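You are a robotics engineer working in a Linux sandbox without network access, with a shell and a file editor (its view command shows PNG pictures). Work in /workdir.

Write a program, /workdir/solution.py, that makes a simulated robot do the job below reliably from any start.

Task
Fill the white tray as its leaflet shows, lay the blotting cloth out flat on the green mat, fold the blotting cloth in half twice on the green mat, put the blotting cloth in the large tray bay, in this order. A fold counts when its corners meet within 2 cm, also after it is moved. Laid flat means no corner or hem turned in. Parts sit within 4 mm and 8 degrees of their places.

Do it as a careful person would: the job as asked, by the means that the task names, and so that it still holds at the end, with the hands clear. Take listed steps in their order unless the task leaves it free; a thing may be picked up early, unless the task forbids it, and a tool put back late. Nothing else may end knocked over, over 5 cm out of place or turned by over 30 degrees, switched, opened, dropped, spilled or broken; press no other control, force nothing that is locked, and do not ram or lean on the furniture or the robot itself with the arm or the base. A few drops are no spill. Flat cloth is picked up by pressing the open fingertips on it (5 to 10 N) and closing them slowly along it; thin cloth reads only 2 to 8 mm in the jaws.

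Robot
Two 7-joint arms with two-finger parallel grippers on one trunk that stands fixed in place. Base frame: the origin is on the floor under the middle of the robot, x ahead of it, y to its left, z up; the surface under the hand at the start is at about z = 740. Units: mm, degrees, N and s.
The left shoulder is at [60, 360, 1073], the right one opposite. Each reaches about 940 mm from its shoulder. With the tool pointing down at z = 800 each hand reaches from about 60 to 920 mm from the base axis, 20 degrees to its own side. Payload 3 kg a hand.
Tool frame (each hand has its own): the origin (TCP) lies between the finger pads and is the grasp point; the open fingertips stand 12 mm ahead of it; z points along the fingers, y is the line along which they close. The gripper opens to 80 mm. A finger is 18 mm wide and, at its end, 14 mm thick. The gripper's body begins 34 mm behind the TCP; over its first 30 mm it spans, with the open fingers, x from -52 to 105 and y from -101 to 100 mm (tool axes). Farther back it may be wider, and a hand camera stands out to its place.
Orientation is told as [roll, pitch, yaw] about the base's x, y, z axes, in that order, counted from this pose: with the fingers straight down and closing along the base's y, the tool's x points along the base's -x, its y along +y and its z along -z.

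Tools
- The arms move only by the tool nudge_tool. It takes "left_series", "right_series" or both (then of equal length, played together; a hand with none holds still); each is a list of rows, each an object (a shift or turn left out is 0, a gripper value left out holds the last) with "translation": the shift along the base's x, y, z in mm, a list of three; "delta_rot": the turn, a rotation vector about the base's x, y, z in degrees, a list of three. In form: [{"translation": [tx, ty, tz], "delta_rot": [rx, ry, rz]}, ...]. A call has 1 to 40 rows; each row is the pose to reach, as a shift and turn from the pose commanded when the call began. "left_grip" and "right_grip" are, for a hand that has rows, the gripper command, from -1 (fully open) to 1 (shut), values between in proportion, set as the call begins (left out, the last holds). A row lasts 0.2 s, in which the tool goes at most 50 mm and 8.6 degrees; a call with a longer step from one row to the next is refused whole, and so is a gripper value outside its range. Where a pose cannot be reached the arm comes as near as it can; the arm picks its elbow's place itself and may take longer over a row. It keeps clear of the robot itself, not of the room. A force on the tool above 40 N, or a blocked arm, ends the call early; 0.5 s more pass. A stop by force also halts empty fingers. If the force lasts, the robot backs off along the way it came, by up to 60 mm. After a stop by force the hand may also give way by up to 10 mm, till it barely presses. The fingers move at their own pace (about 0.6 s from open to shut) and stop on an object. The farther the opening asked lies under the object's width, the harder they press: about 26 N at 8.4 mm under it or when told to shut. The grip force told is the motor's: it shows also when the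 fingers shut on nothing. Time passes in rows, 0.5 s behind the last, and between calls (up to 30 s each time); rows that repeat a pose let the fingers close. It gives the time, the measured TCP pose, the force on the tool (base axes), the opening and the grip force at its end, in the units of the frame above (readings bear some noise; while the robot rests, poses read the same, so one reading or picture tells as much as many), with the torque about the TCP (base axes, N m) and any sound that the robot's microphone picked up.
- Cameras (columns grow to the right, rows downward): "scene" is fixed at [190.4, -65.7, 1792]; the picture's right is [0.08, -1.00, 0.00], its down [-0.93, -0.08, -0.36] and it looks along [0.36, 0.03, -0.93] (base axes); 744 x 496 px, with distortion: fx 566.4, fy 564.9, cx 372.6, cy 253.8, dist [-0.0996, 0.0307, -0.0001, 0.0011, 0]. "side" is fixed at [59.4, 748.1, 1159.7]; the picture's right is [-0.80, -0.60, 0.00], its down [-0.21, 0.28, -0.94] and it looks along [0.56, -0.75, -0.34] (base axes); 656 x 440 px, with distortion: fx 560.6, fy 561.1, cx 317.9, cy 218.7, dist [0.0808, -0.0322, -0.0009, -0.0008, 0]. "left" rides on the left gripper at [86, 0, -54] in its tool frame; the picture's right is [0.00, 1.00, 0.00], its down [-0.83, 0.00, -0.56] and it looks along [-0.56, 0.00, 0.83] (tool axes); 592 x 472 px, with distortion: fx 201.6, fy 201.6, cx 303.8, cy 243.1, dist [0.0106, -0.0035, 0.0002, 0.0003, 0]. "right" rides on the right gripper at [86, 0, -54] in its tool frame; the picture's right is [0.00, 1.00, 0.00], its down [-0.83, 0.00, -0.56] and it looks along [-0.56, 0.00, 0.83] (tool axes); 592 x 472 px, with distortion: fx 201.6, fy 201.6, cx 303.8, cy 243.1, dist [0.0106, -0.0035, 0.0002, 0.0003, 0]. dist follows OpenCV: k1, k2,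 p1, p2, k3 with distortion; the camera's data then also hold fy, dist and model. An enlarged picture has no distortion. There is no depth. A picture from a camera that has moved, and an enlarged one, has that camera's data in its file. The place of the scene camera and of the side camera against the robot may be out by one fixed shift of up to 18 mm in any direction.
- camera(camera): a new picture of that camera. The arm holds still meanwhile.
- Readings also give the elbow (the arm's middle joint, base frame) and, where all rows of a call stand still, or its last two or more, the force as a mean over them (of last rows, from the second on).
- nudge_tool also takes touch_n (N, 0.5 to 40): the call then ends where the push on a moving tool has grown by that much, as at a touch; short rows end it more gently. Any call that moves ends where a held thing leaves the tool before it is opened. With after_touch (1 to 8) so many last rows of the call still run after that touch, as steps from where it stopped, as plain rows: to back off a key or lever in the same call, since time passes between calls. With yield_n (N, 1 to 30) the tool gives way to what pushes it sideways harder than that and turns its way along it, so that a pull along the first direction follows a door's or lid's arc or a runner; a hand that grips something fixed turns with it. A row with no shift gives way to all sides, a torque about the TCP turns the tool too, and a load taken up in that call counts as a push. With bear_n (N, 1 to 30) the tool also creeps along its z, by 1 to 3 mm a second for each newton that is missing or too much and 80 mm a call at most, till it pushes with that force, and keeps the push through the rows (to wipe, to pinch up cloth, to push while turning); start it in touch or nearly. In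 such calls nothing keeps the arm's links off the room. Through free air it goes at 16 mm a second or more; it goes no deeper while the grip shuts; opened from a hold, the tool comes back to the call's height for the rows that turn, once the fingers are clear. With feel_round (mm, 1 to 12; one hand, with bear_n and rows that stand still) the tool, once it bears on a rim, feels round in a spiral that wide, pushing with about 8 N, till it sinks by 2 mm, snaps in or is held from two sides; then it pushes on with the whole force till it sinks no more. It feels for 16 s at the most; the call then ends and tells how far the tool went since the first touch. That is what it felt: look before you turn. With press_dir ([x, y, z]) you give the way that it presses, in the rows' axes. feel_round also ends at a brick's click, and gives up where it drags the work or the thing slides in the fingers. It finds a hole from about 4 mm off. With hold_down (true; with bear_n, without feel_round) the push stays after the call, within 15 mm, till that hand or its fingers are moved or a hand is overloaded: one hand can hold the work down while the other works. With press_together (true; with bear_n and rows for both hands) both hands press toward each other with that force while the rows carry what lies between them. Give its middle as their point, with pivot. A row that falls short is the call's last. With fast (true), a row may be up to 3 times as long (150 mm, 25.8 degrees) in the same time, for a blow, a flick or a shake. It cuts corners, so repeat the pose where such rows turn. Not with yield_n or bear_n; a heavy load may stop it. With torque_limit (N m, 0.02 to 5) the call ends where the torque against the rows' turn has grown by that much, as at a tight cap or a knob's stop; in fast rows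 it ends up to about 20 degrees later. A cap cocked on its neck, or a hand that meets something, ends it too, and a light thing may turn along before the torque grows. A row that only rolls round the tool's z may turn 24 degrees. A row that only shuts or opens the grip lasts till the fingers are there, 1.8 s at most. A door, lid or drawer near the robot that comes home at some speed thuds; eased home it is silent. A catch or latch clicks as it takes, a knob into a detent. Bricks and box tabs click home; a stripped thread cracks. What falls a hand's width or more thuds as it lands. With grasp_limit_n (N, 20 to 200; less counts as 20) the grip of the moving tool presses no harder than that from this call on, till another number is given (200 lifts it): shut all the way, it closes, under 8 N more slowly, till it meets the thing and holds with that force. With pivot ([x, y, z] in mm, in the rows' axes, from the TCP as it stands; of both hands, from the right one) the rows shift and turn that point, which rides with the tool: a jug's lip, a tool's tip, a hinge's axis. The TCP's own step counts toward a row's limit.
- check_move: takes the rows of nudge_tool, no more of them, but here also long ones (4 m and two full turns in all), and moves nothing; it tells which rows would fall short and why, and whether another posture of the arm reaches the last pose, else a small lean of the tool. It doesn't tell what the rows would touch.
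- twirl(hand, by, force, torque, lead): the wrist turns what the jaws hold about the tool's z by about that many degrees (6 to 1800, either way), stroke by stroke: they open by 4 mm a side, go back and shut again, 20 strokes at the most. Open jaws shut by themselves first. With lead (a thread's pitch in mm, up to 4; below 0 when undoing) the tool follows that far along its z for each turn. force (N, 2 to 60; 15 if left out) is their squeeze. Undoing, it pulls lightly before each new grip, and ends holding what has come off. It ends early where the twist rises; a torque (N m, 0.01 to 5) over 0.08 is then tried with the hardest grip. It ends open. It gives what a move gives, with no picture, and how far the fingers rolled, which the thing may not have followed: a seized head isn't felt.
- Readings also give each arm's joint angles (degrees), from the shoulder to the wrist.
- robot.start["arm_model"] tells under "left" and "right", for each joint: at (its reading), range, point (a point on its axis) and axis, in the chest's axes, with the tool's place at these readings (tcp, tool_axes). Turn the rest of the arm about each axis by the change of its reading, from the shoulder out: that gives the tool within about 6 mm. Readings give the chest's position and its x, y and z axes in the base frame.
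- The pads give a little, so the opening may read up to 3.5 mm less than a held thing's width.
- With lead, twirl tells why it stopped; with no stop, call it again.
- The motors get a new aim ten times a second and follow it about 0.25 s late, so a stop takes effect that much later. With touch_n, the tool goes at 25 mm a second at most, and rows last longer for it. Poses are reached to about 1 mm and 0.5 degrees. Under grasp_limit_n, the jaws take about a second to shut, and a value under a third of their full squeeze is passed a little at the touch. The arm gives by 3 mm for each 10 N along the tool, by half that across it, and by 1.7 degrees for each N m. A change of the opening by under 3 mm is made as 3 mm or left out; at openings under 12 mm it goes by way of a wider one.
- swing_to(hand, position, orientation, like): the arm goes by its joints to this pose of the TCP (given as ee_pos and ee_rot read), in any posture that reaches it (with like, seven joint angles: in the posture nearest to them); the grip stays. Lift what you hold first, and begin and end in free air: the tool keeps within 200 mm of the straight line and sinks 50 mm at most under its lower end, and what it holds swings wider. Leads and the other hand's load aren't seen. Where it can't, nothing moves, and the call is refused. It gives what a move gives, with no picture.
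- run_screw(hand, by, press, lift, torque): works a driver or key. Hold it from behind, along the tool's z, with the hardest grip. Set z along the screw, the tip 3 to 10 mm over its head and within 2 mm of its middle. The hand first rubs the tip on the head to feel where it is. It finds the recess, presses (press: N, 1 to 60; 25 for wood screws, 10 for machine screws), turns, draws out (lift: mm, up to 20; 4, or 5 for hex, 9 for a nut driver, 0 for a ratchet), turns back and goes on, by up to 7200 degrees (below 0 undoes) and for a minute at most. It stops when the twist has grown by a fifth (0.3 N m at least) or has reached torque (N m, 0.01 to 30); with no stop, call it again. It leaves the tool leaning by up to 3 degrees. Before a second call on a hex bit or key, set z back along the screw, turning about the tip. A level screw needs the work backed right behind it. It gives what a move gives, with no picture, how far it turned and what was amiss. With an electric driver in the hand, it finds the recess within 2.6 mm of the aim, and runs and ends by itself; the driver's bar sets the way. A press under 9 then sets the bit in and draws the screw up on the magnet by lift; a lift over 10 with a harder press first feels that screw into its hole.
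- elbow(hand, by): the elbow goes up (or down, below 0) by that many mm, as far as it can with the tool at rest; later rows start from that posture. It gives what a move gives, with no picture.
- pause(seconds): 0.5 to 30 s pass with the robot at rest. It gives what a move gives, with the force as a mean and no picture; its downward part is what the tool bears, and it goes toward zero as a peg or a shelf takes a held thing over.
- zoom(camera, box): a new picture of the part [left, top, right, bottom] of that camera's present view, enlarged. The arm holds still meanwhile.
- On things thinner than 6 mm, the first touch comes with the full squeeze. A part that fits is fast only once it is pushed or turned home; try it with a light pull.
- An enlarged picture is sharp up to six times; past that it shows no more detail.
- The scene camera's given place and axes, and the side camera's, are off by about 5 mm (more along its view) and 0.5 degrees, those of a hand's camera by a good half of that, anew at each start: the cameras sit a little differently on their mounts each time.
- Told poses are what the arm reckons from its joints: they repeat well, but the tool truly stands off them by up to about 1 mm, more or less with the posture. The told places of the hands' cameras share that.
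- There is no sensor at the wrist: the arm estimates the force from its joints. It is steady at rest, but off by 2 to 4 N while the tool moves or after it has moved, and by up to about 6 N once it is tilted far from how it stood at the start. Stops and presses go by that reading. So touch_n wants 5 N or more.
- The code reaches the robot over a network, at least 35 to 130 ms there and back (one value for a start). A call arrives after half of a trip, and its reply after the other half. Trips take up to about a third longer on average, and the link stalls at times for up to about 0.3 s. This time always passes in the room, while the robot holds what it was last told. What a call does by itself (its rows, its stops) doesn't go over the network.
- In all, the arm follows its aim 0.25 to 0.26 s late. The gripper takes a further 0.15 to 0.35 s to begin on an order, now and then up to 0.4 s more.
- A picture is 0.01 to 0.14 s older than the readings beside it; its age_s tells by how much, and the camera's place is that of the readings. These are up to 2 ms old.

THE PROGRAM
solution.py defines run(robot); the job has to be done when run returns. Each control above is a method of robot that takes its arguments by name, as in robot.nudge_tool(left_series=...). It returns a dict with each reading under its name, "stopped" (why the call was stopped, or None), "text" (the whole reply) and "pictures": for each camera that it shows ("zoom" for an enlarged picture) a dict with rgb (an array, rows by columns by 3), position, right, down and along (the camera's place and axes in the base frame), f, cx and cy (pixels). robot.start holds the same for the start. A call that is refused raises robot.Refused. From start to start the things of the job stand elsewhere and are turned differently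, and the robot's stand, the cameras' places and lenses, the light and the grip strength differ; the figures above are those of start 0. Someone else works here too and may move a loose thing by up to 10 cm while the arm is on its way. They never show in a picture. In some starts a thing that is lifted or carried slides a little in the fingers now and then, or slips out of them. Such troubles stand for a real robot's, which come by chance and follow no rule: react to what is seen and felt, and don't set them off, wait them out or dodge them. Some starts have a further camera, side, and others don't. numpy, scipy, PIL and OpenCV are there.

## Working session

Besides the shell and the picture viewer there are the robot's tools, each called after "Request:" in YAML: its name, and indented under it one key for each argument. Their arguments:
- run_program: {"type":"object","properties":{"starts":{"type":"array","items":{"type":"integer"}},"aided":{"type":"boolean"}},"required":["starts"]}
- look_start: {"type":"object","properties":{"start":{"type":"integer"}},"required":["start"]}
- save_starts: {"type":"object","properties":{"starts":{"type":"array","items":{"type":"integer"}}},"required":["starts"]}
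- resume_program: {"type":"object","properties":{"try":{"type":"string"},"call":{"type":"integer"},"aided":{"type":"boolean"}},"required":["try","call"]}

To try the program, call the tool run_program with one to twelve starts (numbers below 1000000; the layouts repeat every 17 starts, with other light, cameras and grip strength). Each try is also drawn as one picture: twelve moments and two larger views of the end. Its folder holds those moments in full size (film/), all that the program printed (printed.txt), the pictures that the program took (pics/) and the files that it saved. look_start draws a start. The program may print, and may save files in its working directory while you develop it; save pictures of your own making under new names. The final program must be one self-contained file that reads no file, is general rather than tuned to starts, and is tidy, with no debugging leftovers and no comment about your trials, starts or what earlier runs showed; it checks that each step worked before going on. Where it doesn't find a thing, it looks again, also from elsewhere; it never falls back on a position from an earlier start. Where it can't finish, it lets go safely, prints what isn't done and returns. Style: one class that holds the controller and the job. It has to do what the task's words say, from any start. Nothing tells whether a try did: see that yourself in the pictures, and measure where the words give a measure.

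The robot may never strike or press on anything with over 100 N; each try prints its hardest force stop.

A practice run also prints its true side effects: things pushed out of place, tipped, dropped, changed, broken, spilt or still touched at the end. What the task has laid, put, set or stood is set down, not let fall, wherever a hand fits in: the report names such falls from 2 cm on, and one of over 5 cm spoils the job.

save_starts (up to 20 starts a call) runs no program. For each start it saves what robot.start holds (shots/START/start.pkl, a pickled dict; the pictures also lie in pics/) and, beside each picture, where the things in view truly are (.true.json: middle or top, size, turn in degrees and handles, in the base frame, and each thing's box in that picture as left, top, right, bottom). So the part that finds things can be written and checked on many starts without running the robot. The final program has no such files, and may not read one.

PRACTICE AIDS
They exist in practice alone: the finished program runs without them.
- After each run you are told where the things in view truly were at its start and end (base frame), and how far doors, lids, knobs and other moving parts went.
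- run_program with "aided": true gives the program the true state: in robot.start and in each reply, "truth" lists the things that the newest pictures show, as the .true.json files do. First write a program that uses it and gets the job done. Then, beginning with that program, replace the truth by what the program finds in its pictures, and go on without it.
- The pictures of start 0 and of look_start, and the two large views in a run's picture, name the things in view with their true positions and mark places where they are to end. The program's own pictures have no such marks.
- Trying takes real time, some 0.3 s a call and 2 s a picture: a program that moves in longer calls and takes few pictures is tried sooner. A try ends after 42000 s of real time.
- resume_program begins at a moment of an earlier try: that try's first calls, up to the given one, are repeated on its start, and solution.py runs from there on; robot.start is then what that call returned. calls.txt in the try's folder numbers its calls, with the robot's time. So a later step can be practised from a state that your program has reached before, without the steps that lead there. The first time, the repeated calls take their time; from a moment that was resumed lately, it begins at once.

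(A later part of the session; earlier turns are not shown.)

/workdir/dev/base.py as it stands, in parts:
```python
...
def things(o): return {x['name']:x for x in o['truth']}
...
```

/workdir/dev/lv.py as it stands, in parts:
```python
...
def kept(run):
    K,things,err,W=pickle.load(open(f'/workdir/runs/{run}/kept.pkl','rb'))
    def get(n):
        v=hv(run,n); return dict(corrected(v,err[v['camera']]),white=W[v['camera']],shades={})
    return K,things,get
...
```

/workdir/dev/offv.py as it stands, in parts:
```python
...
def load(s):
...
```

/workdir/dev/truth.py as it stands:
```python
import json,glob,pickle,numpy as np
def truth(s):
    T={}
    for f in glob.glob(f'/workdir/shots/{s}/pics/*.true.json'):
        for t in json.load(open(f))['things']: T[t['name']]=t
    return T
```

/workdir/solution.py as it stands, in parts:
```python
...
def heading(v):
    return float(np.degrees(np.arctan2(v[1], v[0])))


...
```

```bash
cd /workdir; cat dev/p3_vision.py
```

```text
def flipped(edges):
    return edges * [1, 1, 1, -1, -1, -1]


def brush_side(side):
    """One flank of the brush's yellow handle, which thickens toward the tip (+x)."""
    s = np.arange(-82.0, 29.0, 3.0)
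    radius = np.interp(s, [-85, -60, -30, 0, 31], [2.6, 3.3, 3.95, 4.5, 4.5])
    return np.c_[s, side * radius, 0 * s, 0 * s - side, 0 * s, 0 * s]


BENCH_TO_TRAY = np.array([0.79, 0.815, 0.835])   # colour of the bench against the tray's floor

# What each thing looks like: a shade (see below), the height of its chief edges, and its edges,
# each running with the brighter side on its left.
LOOKS = {
    "mat": ("grey", 0.0, flipped(rectangle(*MAT_SIZE, 0, step=8, trim=10))),
    "tray": ("grey", TRAY_WALL, np.vstack([
        rectangle(204, 310, TRAY_WALL, trim=6), flipped(rectangle(196, 302, TRAY_WALL, trim=6)),
        line((-92, -47, 13.5), (92, -47, 13.5)), line((92, -43, 13.5), (-92, -43, 13.5)),
        rectangle(98, 68, 8.5, POCKET, 6, 10), circle(30, 10.5, RING, 30)])),
    "plate": ("blue", 15.0, np.vstack([
        rectangle(85, 55, 15, step=2, trim=7),
        *(circle(10.3, 15, (u, v), 14) for u in (-27, 0, 27) for v in (-12.5, 12.5))])),
    "cup": ("metal", 50.0, np.vstack([flipped(circle(23.8, 50, count=60)), circle(25.2, 50, count=20)])),
    "brush": ("yellow", 0.0, np.vstack([
        brush_side(1), brush_side(-1),
        line((-85, 1.2, 0), (-85, -1.2, 0), 0.5), line((31, -2.5, 0), (31, 2.5, 0), 1)])),
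    "rest": ("brown", 7.0, rectangle(115, 32, 6, step=3, trim=4)),
    "leaflet": ("grey", 0.0, np.vstack([
        line((0, 205, 1), (0, -205, 1)),
        line((3, -210, 5), (20, -210, 35), 2), line((20, 210, 35), (3, 210, 5), 2)])),
}


def shade(view, name):
    """A picture in which one kind of surface is bright; colours count with the bench as (1, 1, 1)."""
    if name not in view["shades"]:
        r, g, b = np.moveaxis(view["rgb"] / view["white"], 2, 0)
        level = (r + g + b) / 3 + 0.08
        image = {
            "grey": lambda: np.log(level),
            "metal": lambda: np.log(level.clip(0, 1.25)),
            "blue": lambda: ((b - np.maximum(r, g)) / level * 6).clip(0, 1) * (1.05 - level).clip(0.2),
            "yellow": lambda: ((np.minimum(r, g) - b) / level.clip(0.75) - 0.2).clip(0, 0.8),
            "brown": lambda: ((r - b) / level).clip(0, 0.6),
            "teal": lambda: np.minimum((g - r - (b - g).clip(0)) / level * 3.6, (b - 0.3) / 0.55).clip(0, 1),
        }[name]()
        image = cv2.GaussianBlur(image.astype(np.float32), (0, 0), 0.7)
        image[view["hidden"]] = np.nan
        view["shades"][name] = image
    return view["shades"][name]


def hiding(view, solids):
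    """The view without what these solids, each given by points, cover in it."""
    hidden = view["hidden"].astype(np.uint8)
    for points in solids:
        cv2.fillConvexPoly(hidden, cv2.convexHull(project(view, points).clip(-4000, 4000).astype(np.int32)), 1)
    return dict(view, hidden=hidden > 0, shades={})


def corrected(view, error):
    """The view with its camera shifted and turned on its mount."""
    place, axes = view["told"]
    mount = view["mount"]
    return dict(view, place=place + mount @ error[:3], axes=turn(mount @ error[3:]) @ axes)


def project(view, points):
    """Pixels (column, row) of points in the base frame."""
    x, y, z = np.moveaxis((points - view["place"]) @ view["axes"], -1, 0)
    x, y = x / np.maximum(z, 1), y / np.maximum(z, 1)
    k1, k2, p1, p2, k3 = view["lens"]
    r = np.minimum(x * x + y * y, 4)
    gain = 1 + k1 * r + k2 * r ** 2 + k3 * r ** 3
    bent = [x * gain + 2 * p1 * x * y + p2 * (r + 2 * x * x), y * gain + p1 * (r + 2 * y * y) + 2 * p2 * x * y]
    return np.stack(bent, -1) * view["focal"] + view["centre"]


def pixel_size(view, point):
    return max(20.0, float((point - view["place"]) @ view["axes"][:, 2])) / view["focal"][0]


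def sample(image, pixels):
    pixels = pixels.astype(np.float32)
    return cv2.remap(image, pixels[..., 0], pixels[..., 1], cv2.INTER_LINEAR, borderValue=np.nan)


def top_view(views, name, middle, half, cell):
    """A shade as seen from straight above on the middle's level, and the point that each cell shows."""
    steps = [np.arange(-int(h / cell), int(h / cell) + 1) * cell for h in np.broadcast_to(half, 2)]
    grid = middle + np.stack(np.meshgrid(*steps, 0.0, indexing="ij"), -1)[:, :, 0]
    top = np.full(grid.shape[:2], np.nan, np.float32)
    for view in views:
        image, blur = shade(view, name), 0.4 * cell / pixel_size(view, middle)
        if blur > 0.6:
            image = cv2.GaussianBlur(image, (0, 0), blur)
        top = np.where(np.isnan(top), sample(image, project(view, grid)), top)
    return top, grid


def search(views, thing, middle, half, yaws, allowed=None):
    """The level pose near the middle at which a thing's edges best match the views, and its score."""
    name, height, edges = LOOKS[thing]
    size = np.linalg.norm(edges[:, :2], axis=1).max()
    cell = 1.0 if size < 100 else 2.0
    rim = int(size / cell) + 1
    top, grid = top_view(views, name, middle + UP * height, np.add(half, rim * cell), cell)
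    slope = np.nan_to_num(np.stack(np.gradient(cv2.GaussianBlur(top, (0, 0), 0.8)), -1))
    slope = (slope / (np.linalg.norm(slope, axis=2, keepdims=True) + 0.04)).astype(np.float32)
    grid, best = grid[rim:-rim, rim:-rim], (-1.0, None)
    weight = 1.0 if allowed is None else allowed(grid)
    for yaw in yaws:
        rot, pattern = turn(UP * yaw), np.zeros((2 * rim + 1, 2 * rim + 1, 2), np.float32)
        cells = np.round(edges[:, :3] @ rot.T / cell).astype(int) + rim
        np.add.at(pattern, (cells[:, 0], cells[:, 1]), np.cross(UP, edges[:, 3:] @ rot.T)[:, :2])
        scores = cv2.matchTemplate(slope, pattern, cv2.TM_CCORR) / len(edges) * weight
        peak = np.unravel_index(scores.argmax(), scores.shape)
        if scores[peak] > best[0]:
            best = float(scores[peak]), placed(*grid[peak][:2], yaw, middle[2])
    return best


def edges_seen(view, thing, pose):
    """A thing's edges in its own frame; the plate's rim shows only on the sides away from the camera."""
    edges = LOOKS[thing][2]
    if thing != "plate":
        return edges
    rim = (np.abs(edges[:, :2]) > [42, 27]).any(axis=1)
    facing = (np.cross(edges[:, 3:], UP) * (local(pose, view["place"]) - edges[:, :3])).sum(axis=1) > 0
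    return edges[~(rim & facing)]


def edge_hits(view, thing, pose, reach):
    """Where edges really lie, up to reach from their places: points, pixels, normals, pixels a mm, share seen."""
    edges = edges_seen(view, thing, pose)
    points, way = edges[:, :3], edges[:, 3:]
    pixels, ahead, left = (project(view, carry(pose, points + step)) for step in (0, way, np.cross(UP, way)))
    along = (ahead - pixels) / (np.linalg.norm(ahead - pixels, axis=1, keepdims=True) + 1e-9)
    normals = along[:, ::-1] * [1, -1]
    scale = np.abs(((left - pixels) * normals).sum(axis=1))
    limit = np.clip(reach * scale, 1.5, 60)
    steps = np.arange(-2 * int(limit.max()) - 5, 2 * int(limit.max()) + 6) / 2
    across = pixels[:, None] + steps[:, None] * normals[:, None]
    profile = sum(sample(shade(view, LOOKS[thing][0]), across + k * along[:, None]) for k in (-1, 0, 1)) / 3
    rise, steps = profile[:, 4:] - profile[:, :-4], steps[2:-2]
    within = np.abs(steps) <= limit[:, None]
    visible = (np.isfinite(rise) | ~within).all(axis=1)
    rise = np.nan_to_num(rise)
    peak = np.where(within, rise, -1).argmax(axis=1).clip(1, len(steps) - 2)
    before, top, after = (rise[np.arange(len(rise)), peak + k] for k in (-1, 0, 1))
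    offset = steps[peak] + 0.25 * (before - after) / np.minimum(before - 2 * top + after, -1e-6)
    good = visible & (top > 0.03) & (top >= np.maximum(before, after))
    return points[good], (pixels + offset[:, None] * normals)[good], normals[good], scale[good], visible.mean()


def misfit(view, pose, hits, slack):
    """How far the edges lie from their hits, in units of slack (mm), or of a pixel where that is more."""
    points, pixels, normals, scale, _ = hits
    return ((project(view, carry(pose, points)) - pixels) * normals).sum(axis=1) / np.maximum(0.8, slack * scale)


def agreement(views, thing, pose):
    """The share of a thing's visible edges that the views bear out."""
    close = seen = 0.0
    for view in views:
        hits = edge_hits(view, thing, pose, 3.0)
        close += (np.abs(misfit(view, pose, hits, 0.8)) < 1.1).sum() / len(edges_seen(view, thing, pose))
        seen += hits[-1]
    return close / max(seen, 0.35)


def nudged(pose, by):
    """A pose shifted by x, y, z, then rolled, pitched and yawed."""
    return pose[0] + by[:3], turn(UP * by[5]) @ pose[1] @ turn([by[3], by[4], 0])


def fit(views, thing, pose, reaches=(5.0, 2.5, 1.5), leeway=(0.0, 0.0, 0.0)):
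    """Fit a thing's pose to its edges in the views; leeway tells how far it may rise, roll and pitch."""
    spread, by = np.array([10, 10, *leeway, 10]) + 1e-3, np.zeros(6)
    for reach in reaches:
        hits = [edge_hits(view, thing, nudged(pose, by), reach) for view in views]
        by = spread * least_squares(
            lambda x: np.concatenate([x] + [misfit(view, nudged(pose, x * spread), hit, reach / 4)
                                            for view, hit in zip(views, hits)]),
            by / spread, loss="cauchy", max_nfev=20).x
    return nudged(pose, by)


def tip_first(views, pose):
    """The brush's pose, turned end for end if ferrule and tuft show beyond the handle's other end."""
    def contrast(pose):
        spots = carry(pose, [[(s, y, 0) for s in range(38, 78, 2)] for y in (0, -8, 8)])
        levels = np.hstack([sample(shade(view, "grey"), project(view, spots)) for view in views])
        return np.nanmean(np.append(np.abs(levels[1:] - levels[0]).min(axis=0), 0))

    return max(pose, (carry(pose, [-54, 0, 0]), pose[1] @ turn(UP * 180)), key=contrast)


def find(views, thing, middle, half, yaw=None, allowed=None):
    """A thing's pose within half of the middle, turned about as told or any way; None if it isn't there."""
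    step, period = {"tray": (3, 360), "brush": (2, 360), "cup": (360, 360), "leaflet": (1, 0)}.get(thing, (4, 180))
    if thing == "leaflet":
        yaws = range(-20, 21)
    elif yaw is None or thing == "cup":
        yaws = range(0, period, step)
    else:
        yaws = yaw + step * np.arange(-(30 // step), 30 // step + 1)
    pose = fit(views, thing, search(views, thing, middle, half, yaws, allowed)[1])
    if thing == "brush":
        pose = fit(views, thing, tip_first(views, pose))
    return pose if agreement(views, thing, pose) > 0.58 else None


def fit_cameras(views, poses, errors):
    """Fit the cameras' errors and the things' poses together, so that all views agree."""
    cameras, things = list(errors), list(poses)
    spread = np.concatenate([[15] * 3 + [0.6] * 3 if c == "scene" else [3] * 3 + [0.35] * 3 for c in cameras]
                            + [[20, 20, 3]] * len(things))
    x = np.concatenate([errors[c] for c in cameras] + [np.zeros(3)] * len(things)) / spread

    def unpack(x):
        found = dict(zip(cameras, (x * spread)[:6 * len(cameras)].reshape(-1, 6)))
        moves = (x * spread)[6 * len(cameras):].reshape(-1, 3)
        return found, {thing: nudged(poses[thing], np.insert(by, 2, [0, 0, 0])) for thing, by in zip(things, moves)}

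    def pairs(x):
        found, moved = unpack(x)
        for view in views:
            view = corrected(view, found[view["camera"]])
            yield from ((view, thing, pose) for thing, pose in moved.items())

    for reach in (12.0, 7.0, 4.0, 2.5, 1.5, 1.5):
        hits = [edge_hits(*pair, reach) for pair in pairs(x)]
        x = least_squares(
            lambda x: np.concatenate([x] + [misfit(view, pose, hit, reach / 4)
                                            for (view, _, pose), hit in zip(pairs(x), hits)]),
            x, loss="cauchy", max_nfev=12).x
    return unpack(x)


def cloth_outline(views, middle, half, height=1.0):
    """The outline of the largest cloth-coloured patch near the middle, anticlockwise; None if there is none."""
    top, grid = top_view(views, "teal", at_height(middle, BENCH + height), half, 0.7)
    mask = (cv2.GaussianBlur(np.nan_to_num(top), (0, 0), 1.2) > 0.5).astype(np.uint8)
    mask = cv2.morphologyEx(mask, cv2.MORPH_CLOSE, np.ones((5, 5), np.uint8))
    contours = cv2.findContours(mask, cv2.RETR_EXTERNAL, cv2.CHAIN_APPROX_NONE)[0]
    cells = max(contours, key=cv2.contourArea, default=None)
    if cells is None or cv2.contourArea(cells) < 12000:
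        return None
    outline = grid[cells[:, 0, 1], cells[:, 0, 0]] - UP * height
    return outline if area(outline) > 0 else outline[::-1]


def cloth_end(view, point, outward, reach):
    """How far beyond a point the cloth ends along a line, within reach of it; 0 if no end shows."""
    steps = np.arange(-reach, reach, 0.5)
    spots = point + steps[:, None, None] * outward + np.arange(-10, 11, 2)[:, None] * np.cross(UP, outward)
    profile = np.nan_to_num(sample(shade(view, "teal"), project(view, spots))).mean(axis=1)
    return float(steps[profile > 0.22].max()) if profile.max() > 0.3 else 0.0


def corner_angle(outline, corner):
    """The angle that an outline makes at a corner, over 25 mm of both edges."""
    outline = np.roll(outline, -np.linalg.norm(outline - corner, axis=1).argmin(), axis=0)
    return abs(wrap(heading(outline[36] - outline[0]) - heading(outline[-36] - outline[0])))


def area(outline):
    return np.cross(outline, np.roll(outline, -1, axis=0))[:, 2].sum() / 2
```

```bash
cd /workdir; cat > dev/midv2.py <<'E'
import sys,pickle,glob,numpy as np
sys.path.insert(0,'/workdir')
import solution as S
np.set_printoptions(suppress=True,precision=2,linewidth=200)
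for r in sys.argv[1:]:
  for d in sorted(glob.glob(f'/workdir/runs/{r}_start*'),key=lambda s:int(s.split('start')[1])):
    try: kept,things,errors,_=pickle.load(open(d+'/kept.pkl','rb'))
    except Exception as e: continue
    m=things['mat']; print(d[-11:],m[0][:2].round(1),round(S.heading(m[1][:,0]),2),'scene',errors['scene'],'R',errors['right'])
E
python3 dev/midv2.py 057; ls runs/057_start12/pics | head -30; ls shots | head -40; cat dev/offv.py | cut -c1-200
```

```text
/057_start0 [ 555.4 -255. ] 0.15 scene [  0.38 -15.37 -15.57  -0.27   0.42  -0.11] R [ 1.75  0.83 -3.85  0.02  0.06  0.03]
/057_start1 [ 605.  -306.3] 0.03 scene [ -3.46  10.36 -11.52  -0.27   0.01  -0.54] R [ 0.39  0.41  0.84  0.25  0.11 -0.07]
/057_start2 [ 605.8 -306.1] -0.08 scene [-11.87   7.5  -10.92  -0.37   0.18   0.33] R [ 0.03  0.41 -2.64  0.08  0.05 -0.29]
/057_start3 [ 455.  -355.5] -0.06 scene [ -5.1   11.74 -14.4   -0.42   0.58  -0.02] R [ 1.18 -0.26 -5.41  0.13  0.27 -0.08]
/057_start5 [ 556.3 -256.6] 0.24 scene [ -9.01  16.65 -10.41   0.58   0.06  -0.51] R [-0.52 -0.21  1.43 -0.03  0.29 -0.37]
/057_start7 [ 605.3 -356. ] 0.12 scene [ -4.2    6.3  -10.13  -0.11   0.19   0.27] R [-5.06  0.46  0.62 -0.14  0.32  0.21]
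/057_start9 [ 606.4 -304.2] 0.09 scene [ -6.41  -2.34 -13.9    0.12  -0.13   0.04] R [-1.47 -0.77 -0.59 -0.19 -0.36 -0.4 ]
057_start10 [ 554.2 -356.4] -0.25 scene [-6.   17.95 -0.7   0.07 -0.3  -0.29] R [ 2.14  0.81  0.47 -0.12  0.18 -0.01]
057_start12 [ 558.  -205.5] 0.58 scene [ -2.04  10.41 -15.45  -0.34   0.     1.1 ] R [-2.29 -0.76  0.13 -0.03 -0.12 -0.76]
057_start13 [ 505.5 -204.5] 0.03 scene [ 3.52 -2.66 -5.74 -0.01 -0.16  0.17] R [ 1.78  0.39 -3.68  0.3   0.01 -0.09]
057_start14 [ 553.3 -355.7] -0.34 scene [  1.09   7.72 -14.19  -0.24  -0.17  -0.14] R [-2.91 -1.08  2.96  0.21 -0.1   0.25]
057_start15 [ 556.6 -404.9] 0.33 scene [-12.5   -5.05 -12.87  -0.    -0.17   0.56] R [-2.49  3.25  1.77  0.05 -0.05 -0.38]
000_left.json
000_left.png
000_right.json
000_right.png
000_scene.json
000_scene.png
000_side.json
000_side.png
004_scene.json
004_scene.png
006_left.json
006_left.png
009_left.json
009_left.png
011_left.json
011_left.png
015_right.json
015_right.png
018_right.json
018_right.png
020_right.json
020_right.png
025_zoom.json
025_zoom.png
026_zoom.json
026_zoom.png
027_zoom.json
027_zoom.png
029_zoom.json
029_zoom.png
0
1
10
11
12
13
14
15
16
2
3
4
5
6
7
8
9
import sys,pickle,time,numpy as np
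sys.path.insert(0,'/workdir/dev')
r=lambda n:open('/workdir/dev/'+n).read()
exec(r('p0_head.py')+r('p1_shapes.py')+r('p3_vision.py'))
from truth import truth
from base import rot_of
NAMES={'tray':'build-up tray','plate':'welled mixing plate','cup':'rinsing cup','brush':'build-up brush','rest':'wooden brush rest','leaflet':'build-up tray leaflet'}
SURVEY=(1,2,3,5,6,7,8,9,10,13,15,16)
def mkview(d,hand=None,white=(1,1,1)):
    c=d['pic']; axes=np.c_[c['right'],c['down'],c['along']]
    v=dict(rgb=c['rgb'].astype('f4'),told=(np.array(c['position']),axes),mount=np.eye(3),lens=c.get('dist') if c.get('dist') is not None else np.zeros(5),
      focal=np.array([c['f'],c.get('fy') or c['f']]),centre=np.array([c['cx'],c['cy']]),white=np.array(white),hidden=np.zeros(c['rgb'].shape[:2],bool),camera=hand or 'scene',shades={})
    v=corrected(v,np.zeros(6))
    if hand:
        s=d['state']; P=np.array(s[hand+'_ee_pos']),rot_of(s[hand+'_ee_rot']); v['mount']=P[1]; m=np.zeros(c['rgb'].shape[:2],'u1')
        B=gripper_boxes(s[hand+'_width'])
        for sg in(1,-1):
            pts=np.array([[x,y*sg,z] for lo,hi in B[:3] for x in(lo[0],hi[0]) for y in(lo[1],hi[1]) for z in(lo[2],hi[2])])
            cv2.fillConvexPoly(m,cv2.convexHull(project(v,carry(P,pts)).astype('i4')),1)
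        m[425:]=1; v['hidden']=m>0
    return v
def draw(v,items,name='rgb'):
    im=v['rgb'][:,:,::-1].astype('u1').copy()
    for t,p in items:
        for u in project(v,carry(p,edges_seen(v,t,p)[:,:3])): cv2.circle(im,tuple((u.clip(-2000,2000)*16).astype(int).tolist()),10,(0,0,255),-1,cv2.LINE_AA,4)
    return im
def load(s):
    D=pickle.load(open(f'/workdir/runs/005_start{s}/survey.pkl','rb')); err,P=pickle.load(open(f'/tmp/cal{s}_6.pkl','rb')); V={}; W={}
    for n in ['scene','l0','r0']+list(D):
        v=mkview(D[n],{'l':'left','r':'right'}.get(n[0])); v=corrected(v,err[v['camera']])
        if v['camera'] not in W: W[v['camera']]=np.median(sample(v['rgb'],project(v,carry(P['tray'],rectangle(100,100,4,BAY)[:,:3]))[None])[0],axis=0)*[.79,.815,.835]
        v['white']=W[v['camera']]; V[n]=v
    T=truth(s)
    for d in D.values():
        tr=d['truth']; T.update(tr if isinstance(tr,dict) else {t['name']:t for t in tr})
    return V,P,T
```

```bash
cd /workdir; cat dev/p1_shapes.py dev/p6_parts.py
```

```text
def placed(x, y, yaw, z=BENCH):
    """The pose of a thing that stands level."""
    return np.array([x, y, z], float), turn(UP * yaw)


def carry(pose, points):
    """Points of a thing's own frame, in the base frame."""
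    return np.asarray(points, float) @ pose[1].T + pose[0]


def local(pose, points):
    return (np.asarray(points, float) - pose[0]) @ pose[1]


def chain(a, b):
    """Pose b, given in the frame of pose a, in the base frame."""
    return carry(a, b[0]), a[1] @ b[1]


def inverse(pose):
    return -pose[0] @ pose[1], pose[1].T


def line(a, b, step=4.0):
    """Points along a line, each followed by the line's direction."""
    a, b = np.array(a, float), np.array(b, float)
    count = max(2, int(round(norm(b - a) / step)) + 1)
    return np.c_[np.linspace(a, b, count), np.tile(unit(b - a), (count, 1))]


def rectangle(length, width, z, centre=(0.0, 0.0), step=4.0, trim=0.0):
    """A level rectangle, run round anticlockwise."""
    corners = np.array([[-1, -1, 0], [1, -1, 0], [1, 1, 0], [-1, 1, 0]]) * [length / 2, width / 2, 0]
    corners = corners + [*centre, z]
    sides = zip(corners, np.roll(corners, -1, axis=0))
    return np.vstack([line(a + trim * unit(b - a), b - trim * unit(b - a), step) for a, b in sides])


def circle(radius, z, centre=(0.0, 0.0), count=40):
    angle = np.arange(count) * 2 * np.pi / count
    c, s = np.cos(angle), np.sin(angle)
    return np.c_[centre[0] + radius * c, centre[1] + radius * s, 0 * c + z, -s, c, 0 * c]


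def hull_points(*outlines):
    return np.vstack(outlines)[:, :3]


# The things in their own frames (origin in the middle of the underside).
TRAY_SIZE, TRAY_FLOOR, TRAY_WALL = (204.0, 310.0), 4.0, 13.7
POCKET, RING, BAY, BAY_SIZE = (-40.0, -84.0), (58.0, -84.0), (0.0, 54.0), (196.0, 194.0)
PLACES = {"plate": (*POCKET, TRAY_FLOOR), "cup": (*RING, TRAY_FLOOR), "brush": (0.0, -134.5, 22.8)}
MAT_SIZE = (390.0, 400.0)
WORK_MIDDLE, WORK_HALF = (90.0, 250.0, 0.0), (320.0, 480.0)   # the bench's working area, from the mat
LEAFLET_SLOPE = 0.565
SOLIDS = {
    "tray": hull_points(
        rectangle(204, 310, TRAY_WALL), rectangle(196, 302, TRAY_WALL),
        rectangle(196, 4, TRAY_WALL, (0, -45)), rectangle(98, 68, 8.5, POCKET), circle(30, 10.5, RING),
        *(rectangle(8, 25, z, (u, -134.5)) for u in (-60, 35) for z in (15, 25))),
    "plate": hull_points(*(rectangle(85, 55, z) for z in (1, 8, 15)), rectangle(55, 28, 15)),
    "cup": hull_points(*(circle(22.5 + z / 20, z) for z in (1, 10, 20, 30, 40, 50)), circle(12, 50)),
    "rest": hull_points(rectangle(115, 32, 7),
                        *(rectangle(10, 30, z, (u, 0)) for u in (-47, 47) for z in (15, 25))),
    "brush": hull_points(*(line((-85, y, z), (85, y, z)) for y, z in ((-4, 0), (4, 0), (0, 4), (0, -4)))),
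    "leaflet": hull_points(*(line((z * LEAFLET_SLOPE, -210, z), (z * LEAFLET_SLOPE, 210, z), 8)
                             for z in range(0, 265, 8))),
}
FULL_TRAY = np.vstack([SOLIDS["tray"]] + [SOLIDS[part] + place for part, place in PLACES.items()])

# For each part: its width in the jaws, their opening to take it, and their opening to let it go.
JAWS = {"plate": (55, 70, 63), "cup": (49, 72, 62), "brush": (8, 20, 14)}


def beyond_tray(tray, points):
    """How far points lie outside the outline of a tray at that pose."""
    return np.linalg.norm((np.abs(local(tray, points)[..., :2]) - np.divide(TRAY_SIZE, 2)).clip(0), axis=-1)


def gripper_boxes(opening):
    """The gripper as boxes (low corner, high corner) in its tool frame, for y >= 0; fingers first."""
    half = opening / 2
    return np.array([
        [[-9, half, -8], [9, half + 14.5, TIP]],
        [[-10, half, -24], [10, half + 21, -8]],
        [[-11, half, -36], [11, half + 26, -24]],
        [[-15, 0, -43], [15, 98, -35]],
        [[-20, 0, -113], [20, 103, -43]],
        [[-56, 0, -86], [-20, 20, -46]],
        [[20, 0, -90], [110, 14, -50]],
        [[-50, 0, -260], [50, 50, -113]]], float)


def clearance(pose, opening, points):
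    """Least distance between the gripper and the points; negative where they reach into it."""
    near = local(pose, points)
    near = near[(np.abs(near[:, :2]) < 150).all(axis=1)]
    if not len(near):
        return 40.0
    near[:, 1] = np.abs(near[:, 1])
    boxes = gripper_boxes(opening)
    gaps = np.maximum(boxes[:, None, 0] - near, near - boxes[:, None, 1])
    inside = gaps.max(axis=2)
    return min(40.0, float(np.where(inside < 0, inside, np.linalg.norm(gaps.clip(0), axis=2)).min()))


def lowest(pose, opening):
    """Heights of the fingers' lowest point and of the body's."""
    boxes, up = gripper_boxes(opening), pose[1][2].copy()
    up[1] = -abs(up[1])
    heights = pose[0][2] + np.minimum(boxes[:, 0] * up, boxes[:, 1] * up).sum(axis=1)
    return heights[0], heights[2:].min()



    # ---------------------------------------------------------------- planning grasps

    def obstacles(self, *but):
        return np.vstack([carry(pose, SOLIDS[name]) for name, pose in self.things.items()
                          if name in SOLIDS and name not in but])

    @staticmethod
    def room(pose, opening, points):
        """The gripper's clearance at a pose and on its way down to it."""
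        gaps = [clearance((pose[0] + UP * rise, pose[1]), opening, points) for rise in (0, 20)]
        return min(gaps + [lowest(pose, opening)[1] - BENCH - 12])

    def strain(self, hand, pose):
        """What it costs the arm to hold a pose; infinite where it can't."""
        if not self.reaches(hand, pose):
            return np.inf
        yaw, lean = yaw_and_lean(pose[1])
        return (0.1 * norm(lean) + 0.05 * max(0, abs(self.roll(hand, pose[0], yaw)) - 90)
                + 0.1 * max(0, 15 - self.spare_reach(hand, pose)))

    def grasps(self, thing):
        """Ways to take a part, each as its cost, the gripper's pose and the part's pose in the gripper."""
        pose = self.things[thing]
        offsets, spins, rolls = {
            "plate": ((0, -10, 10, -18, 18), (0, 180), (0,)),
            "cup": ((0,), range(0, 360, 15), (0,)),
            "brush": (range(-50, 41, 10), (0, 180), (0, -4, 4, -8, 8, -12, 12, -18, 18))}[thing]
        for offset, spin, pitch, roll in product(offsets, spins, (0, -8, 8, -16, 16, -24, 24), rolls):
            yaw = heading(pose[1][:, 0]) + spin
            rot = tool_rot(yaw, (pitch * toward(yaw) + roll * toward(yaw + 90))[:2])
            if thing == "brush":
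                tcp = carry(pose, [offset, 0, 0]) - (TIP - 7) * rot[:, 2]
                shallow = max(0.0, BENCH - 0.7 - lowest((tcp, rot), 12)[0])
                tcp, axis = tcp - shallow * rot[:, 2], pose[1][:, 0]
                across = unit(np.cross(axis, rot[:, 2]))
                part = pose[0], np.c_[axis, across, np.cross(axis, across)]
                cost = 0.004 * (offset - 5) ** 2 + 0.2 * abs(roll) + 2 * shallow if shallow < 4 else np.inf
            else:
                point = carry(pose, [offset, 0, 8.5 if thing == "plate" else 24])
                tcp = point - TIP * rot[:, 2]
                tcp = tcp + UP * (point[2] - lowest((tcp, rot), 0)[0])
                part = pose if thing == "plate" else placed(*pose[0][:2], yaw, pose[0][2])
                cost = 0.2 * abs(offset)
            if cost < np.inf:
                yield cost + 0.1 * abs(pitch), (tcp, rot), chain(inverse((tcp, rot)), part)

    def places(self, thing):
        """The poses in which a part sits in the tray as the leaflet shows."""
        spins = {"plate": (0, 180), "cup": range(0, 360, 15), "brush": (0,)}[thing]
        return [chain(self.things["tray"], (np.array(PLACES[thing]), turn(UP * spin))) for spin in spins]

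    def spare_places(self, thing):
        """Free spots on the mat, to put a part down for a while."""
        spots = carry(self.things["mat"], list(product((-80, 0, 80), (80, 20, -40, -100), [4.5 * (thing == "brush")])))
        free = [spot for spot in spots if np.linalg.norm((self.obstacles(thing) - spot)[:, :2], axis=1).min() > 110]
        return [(spot, turn(UP * yaw)) for spot in free[:4] for yaw in range(0, 360, 45)]

    def plan(self, thing, places):
        """The best hand, gripper pose, hold and place (by its number) to move a part; None if there is none."""
        points, picks, best = self.obstacles(thing), [], (np.inf, None)
        for cost, pose, held in self.grasps(thing):
            costs = {hand: cost + self.strain(hand, pose) for hand in HANDS}
            if min(costs.values()) == np.inf:
                continue
            gap = min(self.room(pose, JAWS[thing][1], points), clearance(pose, JAWS[thing][0], points))
            if gap > 0.5:
                picks += [(costs[hand] + max(0, 6 - gap), hand, pose, held) for hand in HANDS]
        for cost, hand, pose, held in sorted(picks, key=lambda pick: pick[0]):
            for number, place in enumerate(places):
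                end = chain(place, inverse(held))
                total = cost + self.strain(hand, end) + 0.004 * norm(turn_vector(end[1] @ pose[1].T))
                if total < best[0] and (gap := self.room((end[0] + UP * 3, end[1]), JAWS[thing][2], points)) > 0.5:
                    total += max(0, 3 - gap)
                    best = min(best, (total, (hand, pose, held, number)), key=lambda option: option[0])
        return best[1]

    # ---------------------------------------------------------------- moving parts

    def hover(self, hand, thing, pose, opening, height):
        """Stand over a pose at a thing and look; returns the pose set right by what the hand sees."""
        fixed = chain(inverse(self.things[thing]), pose)
        self.park([other(hand)])
        self.travel({hand: (at_height(pose[0], BENCH + height), pose[1])}, opening=opening)
        if not self.still_there(self.look(hand), thing):
            raise Unfinished(f"the {thing} has been moved")
        return pose if thing == "brush" else chain(self.things[thing], fixed)

    def lower(self, hand, pose):
        """Go down to a pose, gently at the end; returns how far short of it something stopped the hand."""
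        if self.move({hand: [(at_height(pose[0], self.aim[hand][0][2]), pose[1]), (pose[0] + UP * 14, pose[1])]}, 14):
            self.move({hand: pose}, 4, touch_n=7)
        return self.pose(hand)[0][2] - pose[0][2]

    def holds(self, hand, thing):
        return -5 < self.width(hand) - JAWS[thing][0] < 3.5

    def carry_part(self, hand, thing, held, goal):
        """Carry a part to a pose of the gripper, as low as the things in the way allow."""
        start, points = self.aim[hand], self.obstacles(thing)
        low, high = SOLIDS[thing].min(axis=0) - 10, SOLIDS[thing].max(axis=0) + [10, 10, 100]
        shares = np.linspace(0, 1, 17)
        for rise, late in product((0, 15, 35, 60, 110), (1, 2.5)):
            ends = [(at_height(point, max(start[0][2], goal[0][2]) + rise), rot) for point, rot in (start, goal)]
            path = [(a[0], b[1]) for a, b in zip(self.between(hand, *ends, ease(shares)),
                                                 self.between(hand, *ends, ease(shares) ** late))]
            inside = (local(chain(pose, held), points) for pose in path[3:])
            if (all(clearance(pose, JAWS[thing][0], points) > 8 for pose in path[3:])
                    and not any(((low < near) & (near < high)).all(axis=1).any() for near in inside)):
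                break
        short = norm(goal[0] - start[0]) < 10 and norm(turn_vector(goal[1] @ start[1].T)) < 5
        if not self.move({hand: goal if short else path + [goal]}, 30) or not self.holds(hand, thing):
            raise Unfinished(f"the {thing} left the fingers")

    def line_up(self, hand, thing, held, places, number):
        """Lift a part and bring it over its place; returns the gripper's pose for setting it down."""
        self.shift([hand], UP * 32, 8)
        for height in (30, 30, 110, 30, 110, 30):
            goal = chain(places(thing)[number], inverse(held))
            self.carry_part(hand, thing, held, (goal[0] + UP * height, goal[1]))
            self.things[thing] = chain(self.pose(hand), held)
            with suppress(Unfinished):
                if places != self.places or self.still_there(self.look(hand), "tray") and height == 30:
                    return chain(places(thing)[number], inverse(held))
        raise Unfinished("the tray was lost from sight")

    def move_part(self, thing, places):
        """Take a part and set it down at one of its places. Returns False if no grasp can do that."""
        plan = self.plan(thing, places(thing))
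        if plan is None:
            return False
        hand, pose, held, number = plan
        pose = self.hover(hand, thing, pose, JAWS[thing][1], 85 if thing == "cup" else 60)
        if self.lower(hand, pose) > 3:
            raise Unfinished(f"something lies in the way to the {thing}")
        self.grip([hand], 0)
        try:
            if not self.holds(hand, thing):
                raise Unfinished(f"the {thing} was not caught")
            pose = self.line_up(hand, thing, held, places, number)
        finally:
            self.grip([hand], 0)
            if self.holds(hand, thing):
                self.lower(hand, (pose[0] + UP * (thing == "plate"), pose[1]))
            self.things[thing] = chain(pose, held)
            self.grip([hand], max(JAWS[thing][2], self.width(hand) + 6), 3)
            self.shift([hand], UP * 45, 12)
        return True

    def rake(self, thing, pull, spots, opening):
        """Draw a thing along, the fingertips behind it at the best of the spots (point, distance, cost)."""
        points, others, options = self.obstacles(), self.obstacles(thing, "leaflet"), []
        for (spot, distance, cost), hand, pitch, gap in product(spots, HANDS, range(0, 25, 4), (11, 13, 16, 20)):
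            rot = tool_rot(heading(-pull), -pull[:2] * pitch)
            tcp = spot - pull * gap - TIP * rot[:, 2]
            pose = tcp + UP * (spot[2] - lowest((tcp, rot), opening)[0]), rot
            by = pull * (gap - 9 + max(12, distance))
            room = min(self.room(pose, opening, points), clearance((pose[0] + by, rot), opening, others))
            if room > 0.3:
                options.append((cost + self.strain(hand, pose) + 2 * max(0, 4 - room), hand, pose, by))
        cost, hand, pose, by = min(options, key=lambda option: option[0], default=(np.inf,) * 4)
        if cost == np.inf:
            return False
        if self.lower(hand, self.hover(hand, thing, pose, opening, 60)) > 3:
            raise Unfinished(f"the fingers did not get behind the {thing}")
        self.shift([hand], by, 4)
        self.shift([hand], -pull * 3 + UP * 45, 12)
        return True

    def shift_rest(self):
        """Draw the brush rest a little toward the robot, once only. Returns whether it did."""
        if self.rest_shifted:
            return False
        rest = self.things["rest"]
        pull = rest[1][:, 1] * -np.sign(rest[1][:, 1] @ self.things["leaflet"][1][:, 0])
        self.rest_shifted = self.rake("rest", pull, [(rest[0] - pull * 15 + UP * 12, 38, 0)], 80)
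        return self.rest_shifted

    def draw_out(self, thing):
        """Make room for the gripper's body between a part and the leaflet. Returns False if that can't be done."""
        pose, leaflet = self.things[thing], self.things["leaflet"]
        pull = -leaflet[1][:, 0]
        if thing != "brush":
            behind = pose[0] - pull * ((pose[0] - carry(pose, SOLIDS[thing])) @ pull).max()
            return self.rake(thing, pull, [(behind + UP * 8, 84 + local(leaflet, pose[0])[0], 0)], 30)
        others, spots, least = local(leaflet, self.obstacles("brush", "leaflet")), [], np.inf
        for s in range(-50, 51, 5):
            spot = carry(pose, [s, 0, 0])
            swept = line((s - 14 if s > 0 else -85, 0, 0), (85 if s > 0 else s + 14, 0, 0))[:, :3]
            ahead, beside, _ = (local(leaflet, carry(pose, swept))[:, None] - others).T
            free = ahead[(np.abs(beside) < 6) & (ahead > 0)].min(initial=200) - 26
            wanted = 74 + local(leaflet, spot)[0]
            least = min(least, wanted - free)
            spots.append((spot - pull * 4.5 - UP * min(6.0, spot[2] - BENCH - 1.5), min(wanted, free),
                          0.03 * abs(s) + 0.3 * max(0, wanted - free)))
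        return least > 18 and self.shift_rest() or self.rake("brush", pull, spots, 0) or self.shift_rest()

    def brush_over_plate(self):
        """Heights over the bench of those points of the brush that lie within the plate's outline."""
        brush = local(self.things["plate"], carry(self.things["brush"], SOLIDS["brush"]))
        return brush[(np.abs(brush[:, :2]) < [42, 27]).all(axis=1), 2]

    def misplaced(self, thing):
        """Whether a part, as last seen, is off its place in the tray."""
        point, rot = chain(inverse(self.things["tray"]), self.things[thing])
        angle = {"plate": wrap(heading(rot[:, 0]), 180), "cup": 0, "brush": heading(rot[:, 0])}[thing]
        return norm((point - PLACES[thing])[:2]) > 2.8 or abs(angle) > 5

    def fetch(self, thing):
        """One step toward getting a part into the tray."""
        if thing == "plate" and len(self.brush_over_plate()):
            self.measure_brush()
            if (self.brush_over_plate() > 16).any():
                if self.move_part("brush", self.spare_places) or self.draw_out("brush"):
                    return
                raise Unfinished("no way to take the brush off the plate was found")
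        if thing == "brush":
            self.measure_brush()
        on_mat = (np.abs(local(self.things["mat"], self.things[thing][0])[:2]) < 130).all()
        if not (self.move_part(thing, self.places) or not on_mat and self.move_part(thing, self.spare_places)
                or self.draw_out(thing)):
            raise Unfinished(f"no way to take the {thing} was found")

    def make_room(self):
        """Slide the tray a little where it leaves too little room for the work; True if it did."""
        tray, home, mat = self.things["tray"], self.tray_home, self.things["mat"]
        loose = np.vstack([self.obstacles("tray", *self.filled), self.cloth])[::3]
        rim = rectangle(*TRAY_SIZE, 0, step=400)[:, :3]
        pinches = self.line_grasp(*self.cloth_edge(), PINCH / 2 + HEM).values()

        def cost(pose):
            free = local(mat, carry(pose, rim))[:, 1].min() + MAT_SIZE[1] / 2
            gap = beyond_tray(pose, loose).min()
            room = min(clearance(pinch, PINCH, carry(pose, FULL_TRAY)) for pinch in pinches)
            shift, spin = norm(pose[0] - tray[0]), norm(turn_vector(pose[1] @ tray[1].T))
            return (max(0, 318 - free) + 2 * max(0, 18 - gap) + 4 * max(0, 7 - room)
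                    + 0.1 * shift + 0.3 * spin + 5 * (shift + spin > 0))

        goals = [(home[0] + [dx, dy, 0], turn(UP * spin) @ home[1]) for dx in (0, -12, -24, 12)
                 for dy in range(-44, 45, 4) for spin in range(-20, 21, 5) if np.hypot(dx, dy) < 45]
        goal, options = min([tray] + goals, key=cost), []
        if goal is tray:
            return False
        for (u, v, yaw), spin, hand in product(((0, 153, 0), (100, 60, 90), (-100, 60, 90)), (0, 180), HANDS):
            hold = np.array([u, v, TIP + 6.5]), tool_rot(yaw + spin)
            start, end = chain(tray, hold), chain(goal, hold)
            options.append((self.strain(hand, start) + self.strain(hand, end) - 0.05 * norm(end[0] - start[0])
                            + max(0, 5 - self.room(start, 24, self.obstacles("tray"))), hand, hold))
        _, hand, hold = min(options, key=lambda option: option[0])
        if self.lower(hand, self.hover(hand, "tray", chain(tray, hold), 24, 70)) > 3:
            raise Unfinished("the fingers did not get over the tray's wall")
        self.grip([hand], 0)
        self.move({hand: chain(goal, hold)}, 6)
        self.grip([hand], 24, 3)
        self.shift([hand], UP * 45, 15)
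        self.remember("tray", goal)
        self.tray_home = home
        return True

    def fill_tray(self):
        """Bring each part to its place, looking at the bench again after every move."""
        self.filled = []
        self.survey("tray", "leaflet", "rest", *PLACES)
        for thing in PLACES:
            for _ in range(12):
                if not self.misplaced(thing):
                    break
                self.attempt(self.fetch, thing)
                self.survey("tray", "leaflet", "rest", *(part for part in PLACES if part not in self.filled))
            else:
                raise Unfinished(f"the {thing} is not in its place")
            self.filled.append(thing)
```

```bash
cd /workdir; for s in 0 1 3 5 7 9 10 13 14 15; do echo "== $s"; grep -v '^S [12] \|^S 0\|moved' runs/057_start$s/printed.txt | cut -c1-330; done
```

```text
== 0
lv -5 over -4 w 3.8 rel [2,52,26],[2,55,6] | S 3 GAP 16 [[1,6,1],[-3,-9,0],[0,-9,2]] [134,135,146,139] 758.0
STOP ['take_corner', 'again'] t at 59 N (t P 0 24.0 w 3.8 z 0.0 up 15 [13,0,1],[13,0,2],[18,0,-1],[18,0,14] | dn 16  | op 12  | S again GAP 13 [[-2,1,0],[-9,-8,2],[-11,-5,4]] [137,132,150,139] 757.0
cloth share 0.7
P -12 24.0 w 4.2 z -0.1 up 30 [13,-1,3],[12,-1,-5],[23,2,5],[17,2,25] | dn 29  | op 24  | S 4 GAP 19 [[0,1,1],[-2,-15,0],[1,-15,12]] [140,130,150,137] 763.0
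== 1
lv -6 over -4 w 4.0 rel [-2,1,1],[2,0,5] | S 3 GAP 5 [[1,3,1],[-3,2,1],[0,0,4]] [135,135,137,140] 755.0
P -12 24.0 w 4.0 z 0.7 up 20 [14,-2,-1],[24,0,6],[17,0,10],[20,1,18] | dn 19  | op 18  | S again GAP 10 [[-1,-5,2],[0,2,3],[1,4,5]] [140,133,135,141] 755.0
P 0 24.0 w 4.0 z 0.1 up 12 [9,-1,1],[14,-1,1],[11,0,8],[12,0,13] | dn 13  | op 14  | S 4 GAP 18 [[4,-18,1],[3,-11,1],[3,-9,4]] [142,133,135,138] 761.0
== 3
lv 14 over -8 w 2.9 rel [3,69,16],[18,80,3] | S 3 GAP 13 [[1,2,1],[-9,-3,1],[3,-9,0]] [132,137,143,137] 758.0
P -12 24.0 w 3.4 z -0.1 up 21 [6,1,-3],[15,0,9],[18,0,8],[18,0,14] | dn 20  | op 15  | S again GAP 13 [[-3,-3,1],[-13,-2,0],[-6,-4,3]] [133,136,148,139] 756.0
P 0 24.0 w 4.0 z 0.1 up 16 [5,0,0],[11,-1,1],[17,0,5],[16,-2,10] | dn 16  | op 14  | S 4 GAP 15 [[-1,-7,0],[-14,-4,0],[-9,-4,3]] [138,133,146,139] 761.0
== 5
lv -11 over -4 w 3.6 rel [3,54,23],[8,61,6] | S 3 GAP 18 [[0,5,1],[-2,-11,0],[4,-13,1]] [136,135,148,139] 757.0
P 0 28.0 w 5.6 z 0.2 up 27 [9,1,3],[8,1,20],[20,1,22],[17,-7,28] | dn 27  | op 21  | S again GAP 17 [[5,-6,5],[-8,-13,4],[-5,-13,10]] [138,130,151,140] 757.0
cloth share 0.49
== 7
short 50 S 1 0.98 1.02 [103,92,92,88] z 746.0
lv 24 lv 8 over -4 w 2.5 rel [15,65,14],[30,77,4] | S 0 GAP 20 [[1,2,1],[1,-10,4],[14,-13,1]] [137,133,142,136] 757.0
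P -12 28.0 w 5.0 z 0.4 up 20 [12,-1,-4],[16,3,-4],[21,-2,8],[12,-1,15] | dn 20  | op 18  | S again GAP 13 [[-2,-6,2],[-13,1,3],[-1,0,6]] [135,146,125,137] 758.0
P 0 28.0 w 3.6 z 0.4 up 26 [9,1,1],[14,1,2],[16,0,18],[10,11,25] | dn 25  | op 19  | S 4 GAP 15 [[-3,-5,1],[-10,0,5],[-2,-1,15]] [135,127,145,138] 762.0
== 9
short 70 S 1 1.0 1.011 [104,93,93,87] z 747.0
lv 12 over -8 w 3.4 rel [-1,5,2],[2,5,5] | S 3 GAP 7 [[1,5,1],[-1,6,2],[2,6,3]] [138,132,137,140] 756.0
P 0 28.0 w 4.2 z 0.9 up 14 [16,0,17],[25,-1,19],[20,1,20],[20,7,28] | dn 14  | op 14  | S again GAP 12 [[-5,0,1],[-3,6,2],[-4,10,5]] [134,132,138,140] 756.0
P -12 28.0 w 4.3 z -0.2 up 21 [19,0,2],[27,-4,7],[20,0,9],[19,12,18] | dn 21  | op 18  | S 4 GAP 11 [[-6,-4,1],[-7,4,1],[-7,6,6]] [136,134,137,140] 761.0
== 10
lv -1 over -8 w 2.2 rel [1,-17,0],[40,63,13] | S 3 GAP 19 [[-1,1,0],[-3,-16,0],[8,-16,1]] [143,135,150,139] 756.0
P -12 28.0 w 3.6 z 1.0 up 30 [1,0,-1],[8,1,1],[26,4,16],[22,0,8] | dn 30  | op 23  | S again GAP 21 [[-3,-3,0],[-19,-10,0],[-13,-11,1]] [138,133,153,142] 756.0
STOP ['take_corner', 'put_away'] t at 40 N (t STOP ['take_corner', 'put_away'] t at 69 N (t STOP ['press', 'take_corner'] t at 40 N (t P 0 28.0 w 4.0 z 0.1 up 26 [1,0,0],[6,1,0],[14,1,1],[21,0,16] | dn 25  | op 21  | S 4 GAP 17 [[-3,-4,0],[-14,-9,0],[-9,-13,3]] [137,130,154,140] 759.0
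== 13
lv -6 over -4 w 4.0 rel [3,-11,0],[5,-10,3] | S 3 GAP 11 [[2,-1,1],[1,-11,0],[3,-10,3]] [136,132,140,138] 757.0
P -12 24.0 w 4.4 z 0.7 up 27 [9,-1,-3],[17,-2,-6],[21,-6,4],[22,9,19] | dn 27  | op 24  | S again GAP 36 [[-26,-13,0],[-32,-15,0],[-35,-6,5]] [139,133,147,139] 756.0
STOP ['take_corner', 'put_away'] t at 40 N (t STOP ['take_corner', 'put_away'] t at 52 N (t STOP ['take_corner', 'put_away'] t at 46 N (t STOP ['take_corner', 'put_away'] t at 45 N (t P 0 24.0 w 4.6 z 0.7 up 20 [-1,0,0],[12,-1,2],[17,1,4],[17,2,10] | dn 21  | op 25  | S 4 GAP 34 [[-26,-11,0],[-32,-11,-1],[-33,-8,0]] [133,144,119
== 14
lv 7 over -8 w 3.8 rel [-6,5,1],[-4,8,5] | S 3 GAP 10 [[0,5,1],[-7,5,1],[-5,8,4]] [134,135,137,142] 756.0
P 0 24.0 w 4.1 z 0.4 up 28 [8,0,0],[15,1,14],[15,-1,15],[9,5,28] | dn 28  | op 23  | S again GAP 15 [[0,-9,4],[-3,-2,4],[-2,5,8]] [145,131,139,143] 755.0
P -12 24.0 w 5.2 z 1.0 up 15 [7,1,-2],[20,0,5],[14,1,5],[15,2,9] | dn 16  | op 16  | S 4 GAP 14 [[1,-11,5],[-2,-1,1],[-2,3,5]] [144,128,140,142] 760.0
== 15
short 50 S 1 0.99 1.013 [101,93,92,88] z 745.0
lv 7 over -8 w 3.9 rel [0,2,4],[7,1,3] | S 3 GAP 7 [[1,4,1],[-1,2,3],[6,0,3]] [137,131,137,140] 755.0
P -12 24.0 w 4.4 z 0.2 up 17 [14,1,-1],[23,8,7],[22,-4,6],[24,-2,13] | dn 18  | op 15  | S again GAP 10 [[-2,-9,5],[-4,-1,4],[0,-1,7]] [141,127,136,141] 760.0
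STOP ['take_corner', 'put_away'] t at 40 N (t STOP ['take_corner', 'put_away'] t at 40 N (t P 0 24.0 w 4.4 z -0.3 up 19 [9,1,3],[24,-2,8],[15,1,9],[16,0,21] | dn 20  | op 17  | S 4 GAP 14 [[0,-13,4],[-1,-3,2],[0,0,6]] [146,128,136,139] 763.0
```

```bash
cd /workdir; for d in runs/048_start*; do echo "== $d"; grep -h '^off\|^END\|^mb\|Trying\|Stopped\|rake' $d/printed.txt | cut -c1-150 | uniq -c | head -14; done
```

```text
== runs/048_start34
      1 off cup [1.0, -1.3, 0.0] err [0.1, -1.7, 0.0]
      1 mb [0.7, 1.0, -0.6]
      2 Trying again: the arms could not follow the cloth's way.
      8 Trying again: the cloth has been moved.
      1 Stopped: the cloth did not lie as it should. Not done: lay the cloth out flat, fold it once, fold it a second time, put it in the bay.
      1 END [[0, 0, 0], [1, -1, 0], [0, 0, 0]] 511.3
== runs/048_start35
      1 mb [-1.8, 0.3, -1.6]
      1 rake brush True
      1 mb [-1.0, 1.0, -1.6]
      1 off cup [2.7, -0.9, 0.0] err [1.0, -1.9, 0.0]
      1 off cup [1.9, -0.2, 0.0] err [0.7, -0.4, 0.0]
      1 END [[1, 0, 0], [0, 0, 0], [-1, 0, 0]] 449.9
== runs/048_start36
      1 Trying again: the plate has been moved.
      1 rake plate True
      1 mb [-0.7, -0.2, -2.9]
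      1 off brush [3.7, 0.5, 0.1] err [-0.9, -0.0, 0.1]
      1 mb [-1.0, -0.0, -1.9]
      1 END [[2, 1, 0], [0, 0, 0], [1, 0, 0]] 475.9
== runs/048_start38
      1 mb [-1.4, 0.6, -0.5]
      1 END [[-1, 1, 0], [-1, 1, 0], [-2, 0, 0]] 359.7
== runs/048_start43
      1 mb [-0.1, -0.7, -2.4]
      1 Trying again: the brush left the fingers.
      1 mb [-0.3, 0.0, -1.5]
      1 rake brush True
     10 Trying again: the brush was lost from sight.
      1 Stopped: the brush is not in its place. Not done: put the brush in the tray, lay the cloth out flat, fold it once, fold it a second time, put it in th
      1 END [[0, 1, -1], [0, 1, 0], [107, 244, -19]] 338.4
== runs/048_start44
      1 mb [-1.2, -0.5, -0.8]
      1 rake brush True
      1 mb [-1.3, -0.1, -1.3]
      3 Trying again: the cloth was not caught.
      5 Trying again: the hands did not get to the cloth.
      1 Stopped: the cloth did not lie as it should. Not done: lay the cloth out flat, fold it once, fold it a second time, put it in the bay.
      1 END [[0, -1, 0], [0, 0, 0], [0, 0, 0]] 578.3
== runs/048_start45
      1 mb [-1.2, 0.6, -1.2]
      1 off brush [1.8, 0.6, 0.0] err [-1.8, -0.6, 0.2]
      1 off plate [-1.8, 0.8, 0.0] err [-0.4, 0.4, -0.5]
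      1 off cup [1.0, -2.1, 0.0] err [-2.3, 1.6, 0.0]
      1 END [[-1, 0, 0], [-1, 0, 0], [0, 0, 0]] 392.5
== runs/048_start46
      1 off cup [-2.0, 2.4, 0.0] err [-0.1, 2.8, 0.0]
      1 mb [0.3, 1.2, -0.7]
      1 off cup [-1.5, 1.2, 0.0] err [0.9, 2.0, 0.0]
      1 off brush [-2.8, 0.9, 1.2] err [-2.3, 0.2, -1.0]
      1 mb [-1.4, 0.7, 0.4]
      1 END [[0, -1, -1], [0, -1, 0], [1, 0, 0]] 441.1
== runs/048_start48
      1 Trying again: the cup left the fingers.
      1 off cup [1.5, 0.3, 0.0] err [-0.1, 0.5, 0.0]
      1 Trying again: the brush left the fingers.
      2 Trying again: the arms could not follow the cloth's way.
      1 Trying again: the cloth has been moved.
      1 Stopped: the cloth did not lie as it should. Not done: lay the cloth out flat, fold it once, fold it a second time, put it in the bay.
      1 END [[1, 1, 0], [1, 1, 0], [1, 0, 0]] 891.6
== runs/048_start50
      2 Trying again: the plate left the fingers.
      1 mb [-1.2, 0.5, -0.2]
      1 Trying again: the cloth was not caught.
      1 Stopped: the cloth did not lie as it should. Not done: lay the cloth out flat, fold it once, fold it a second time, put it in the bay.
      1 END [[0, 1, 0], [-1, 0, 0], [-13, 1, -1]] 879.1
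```

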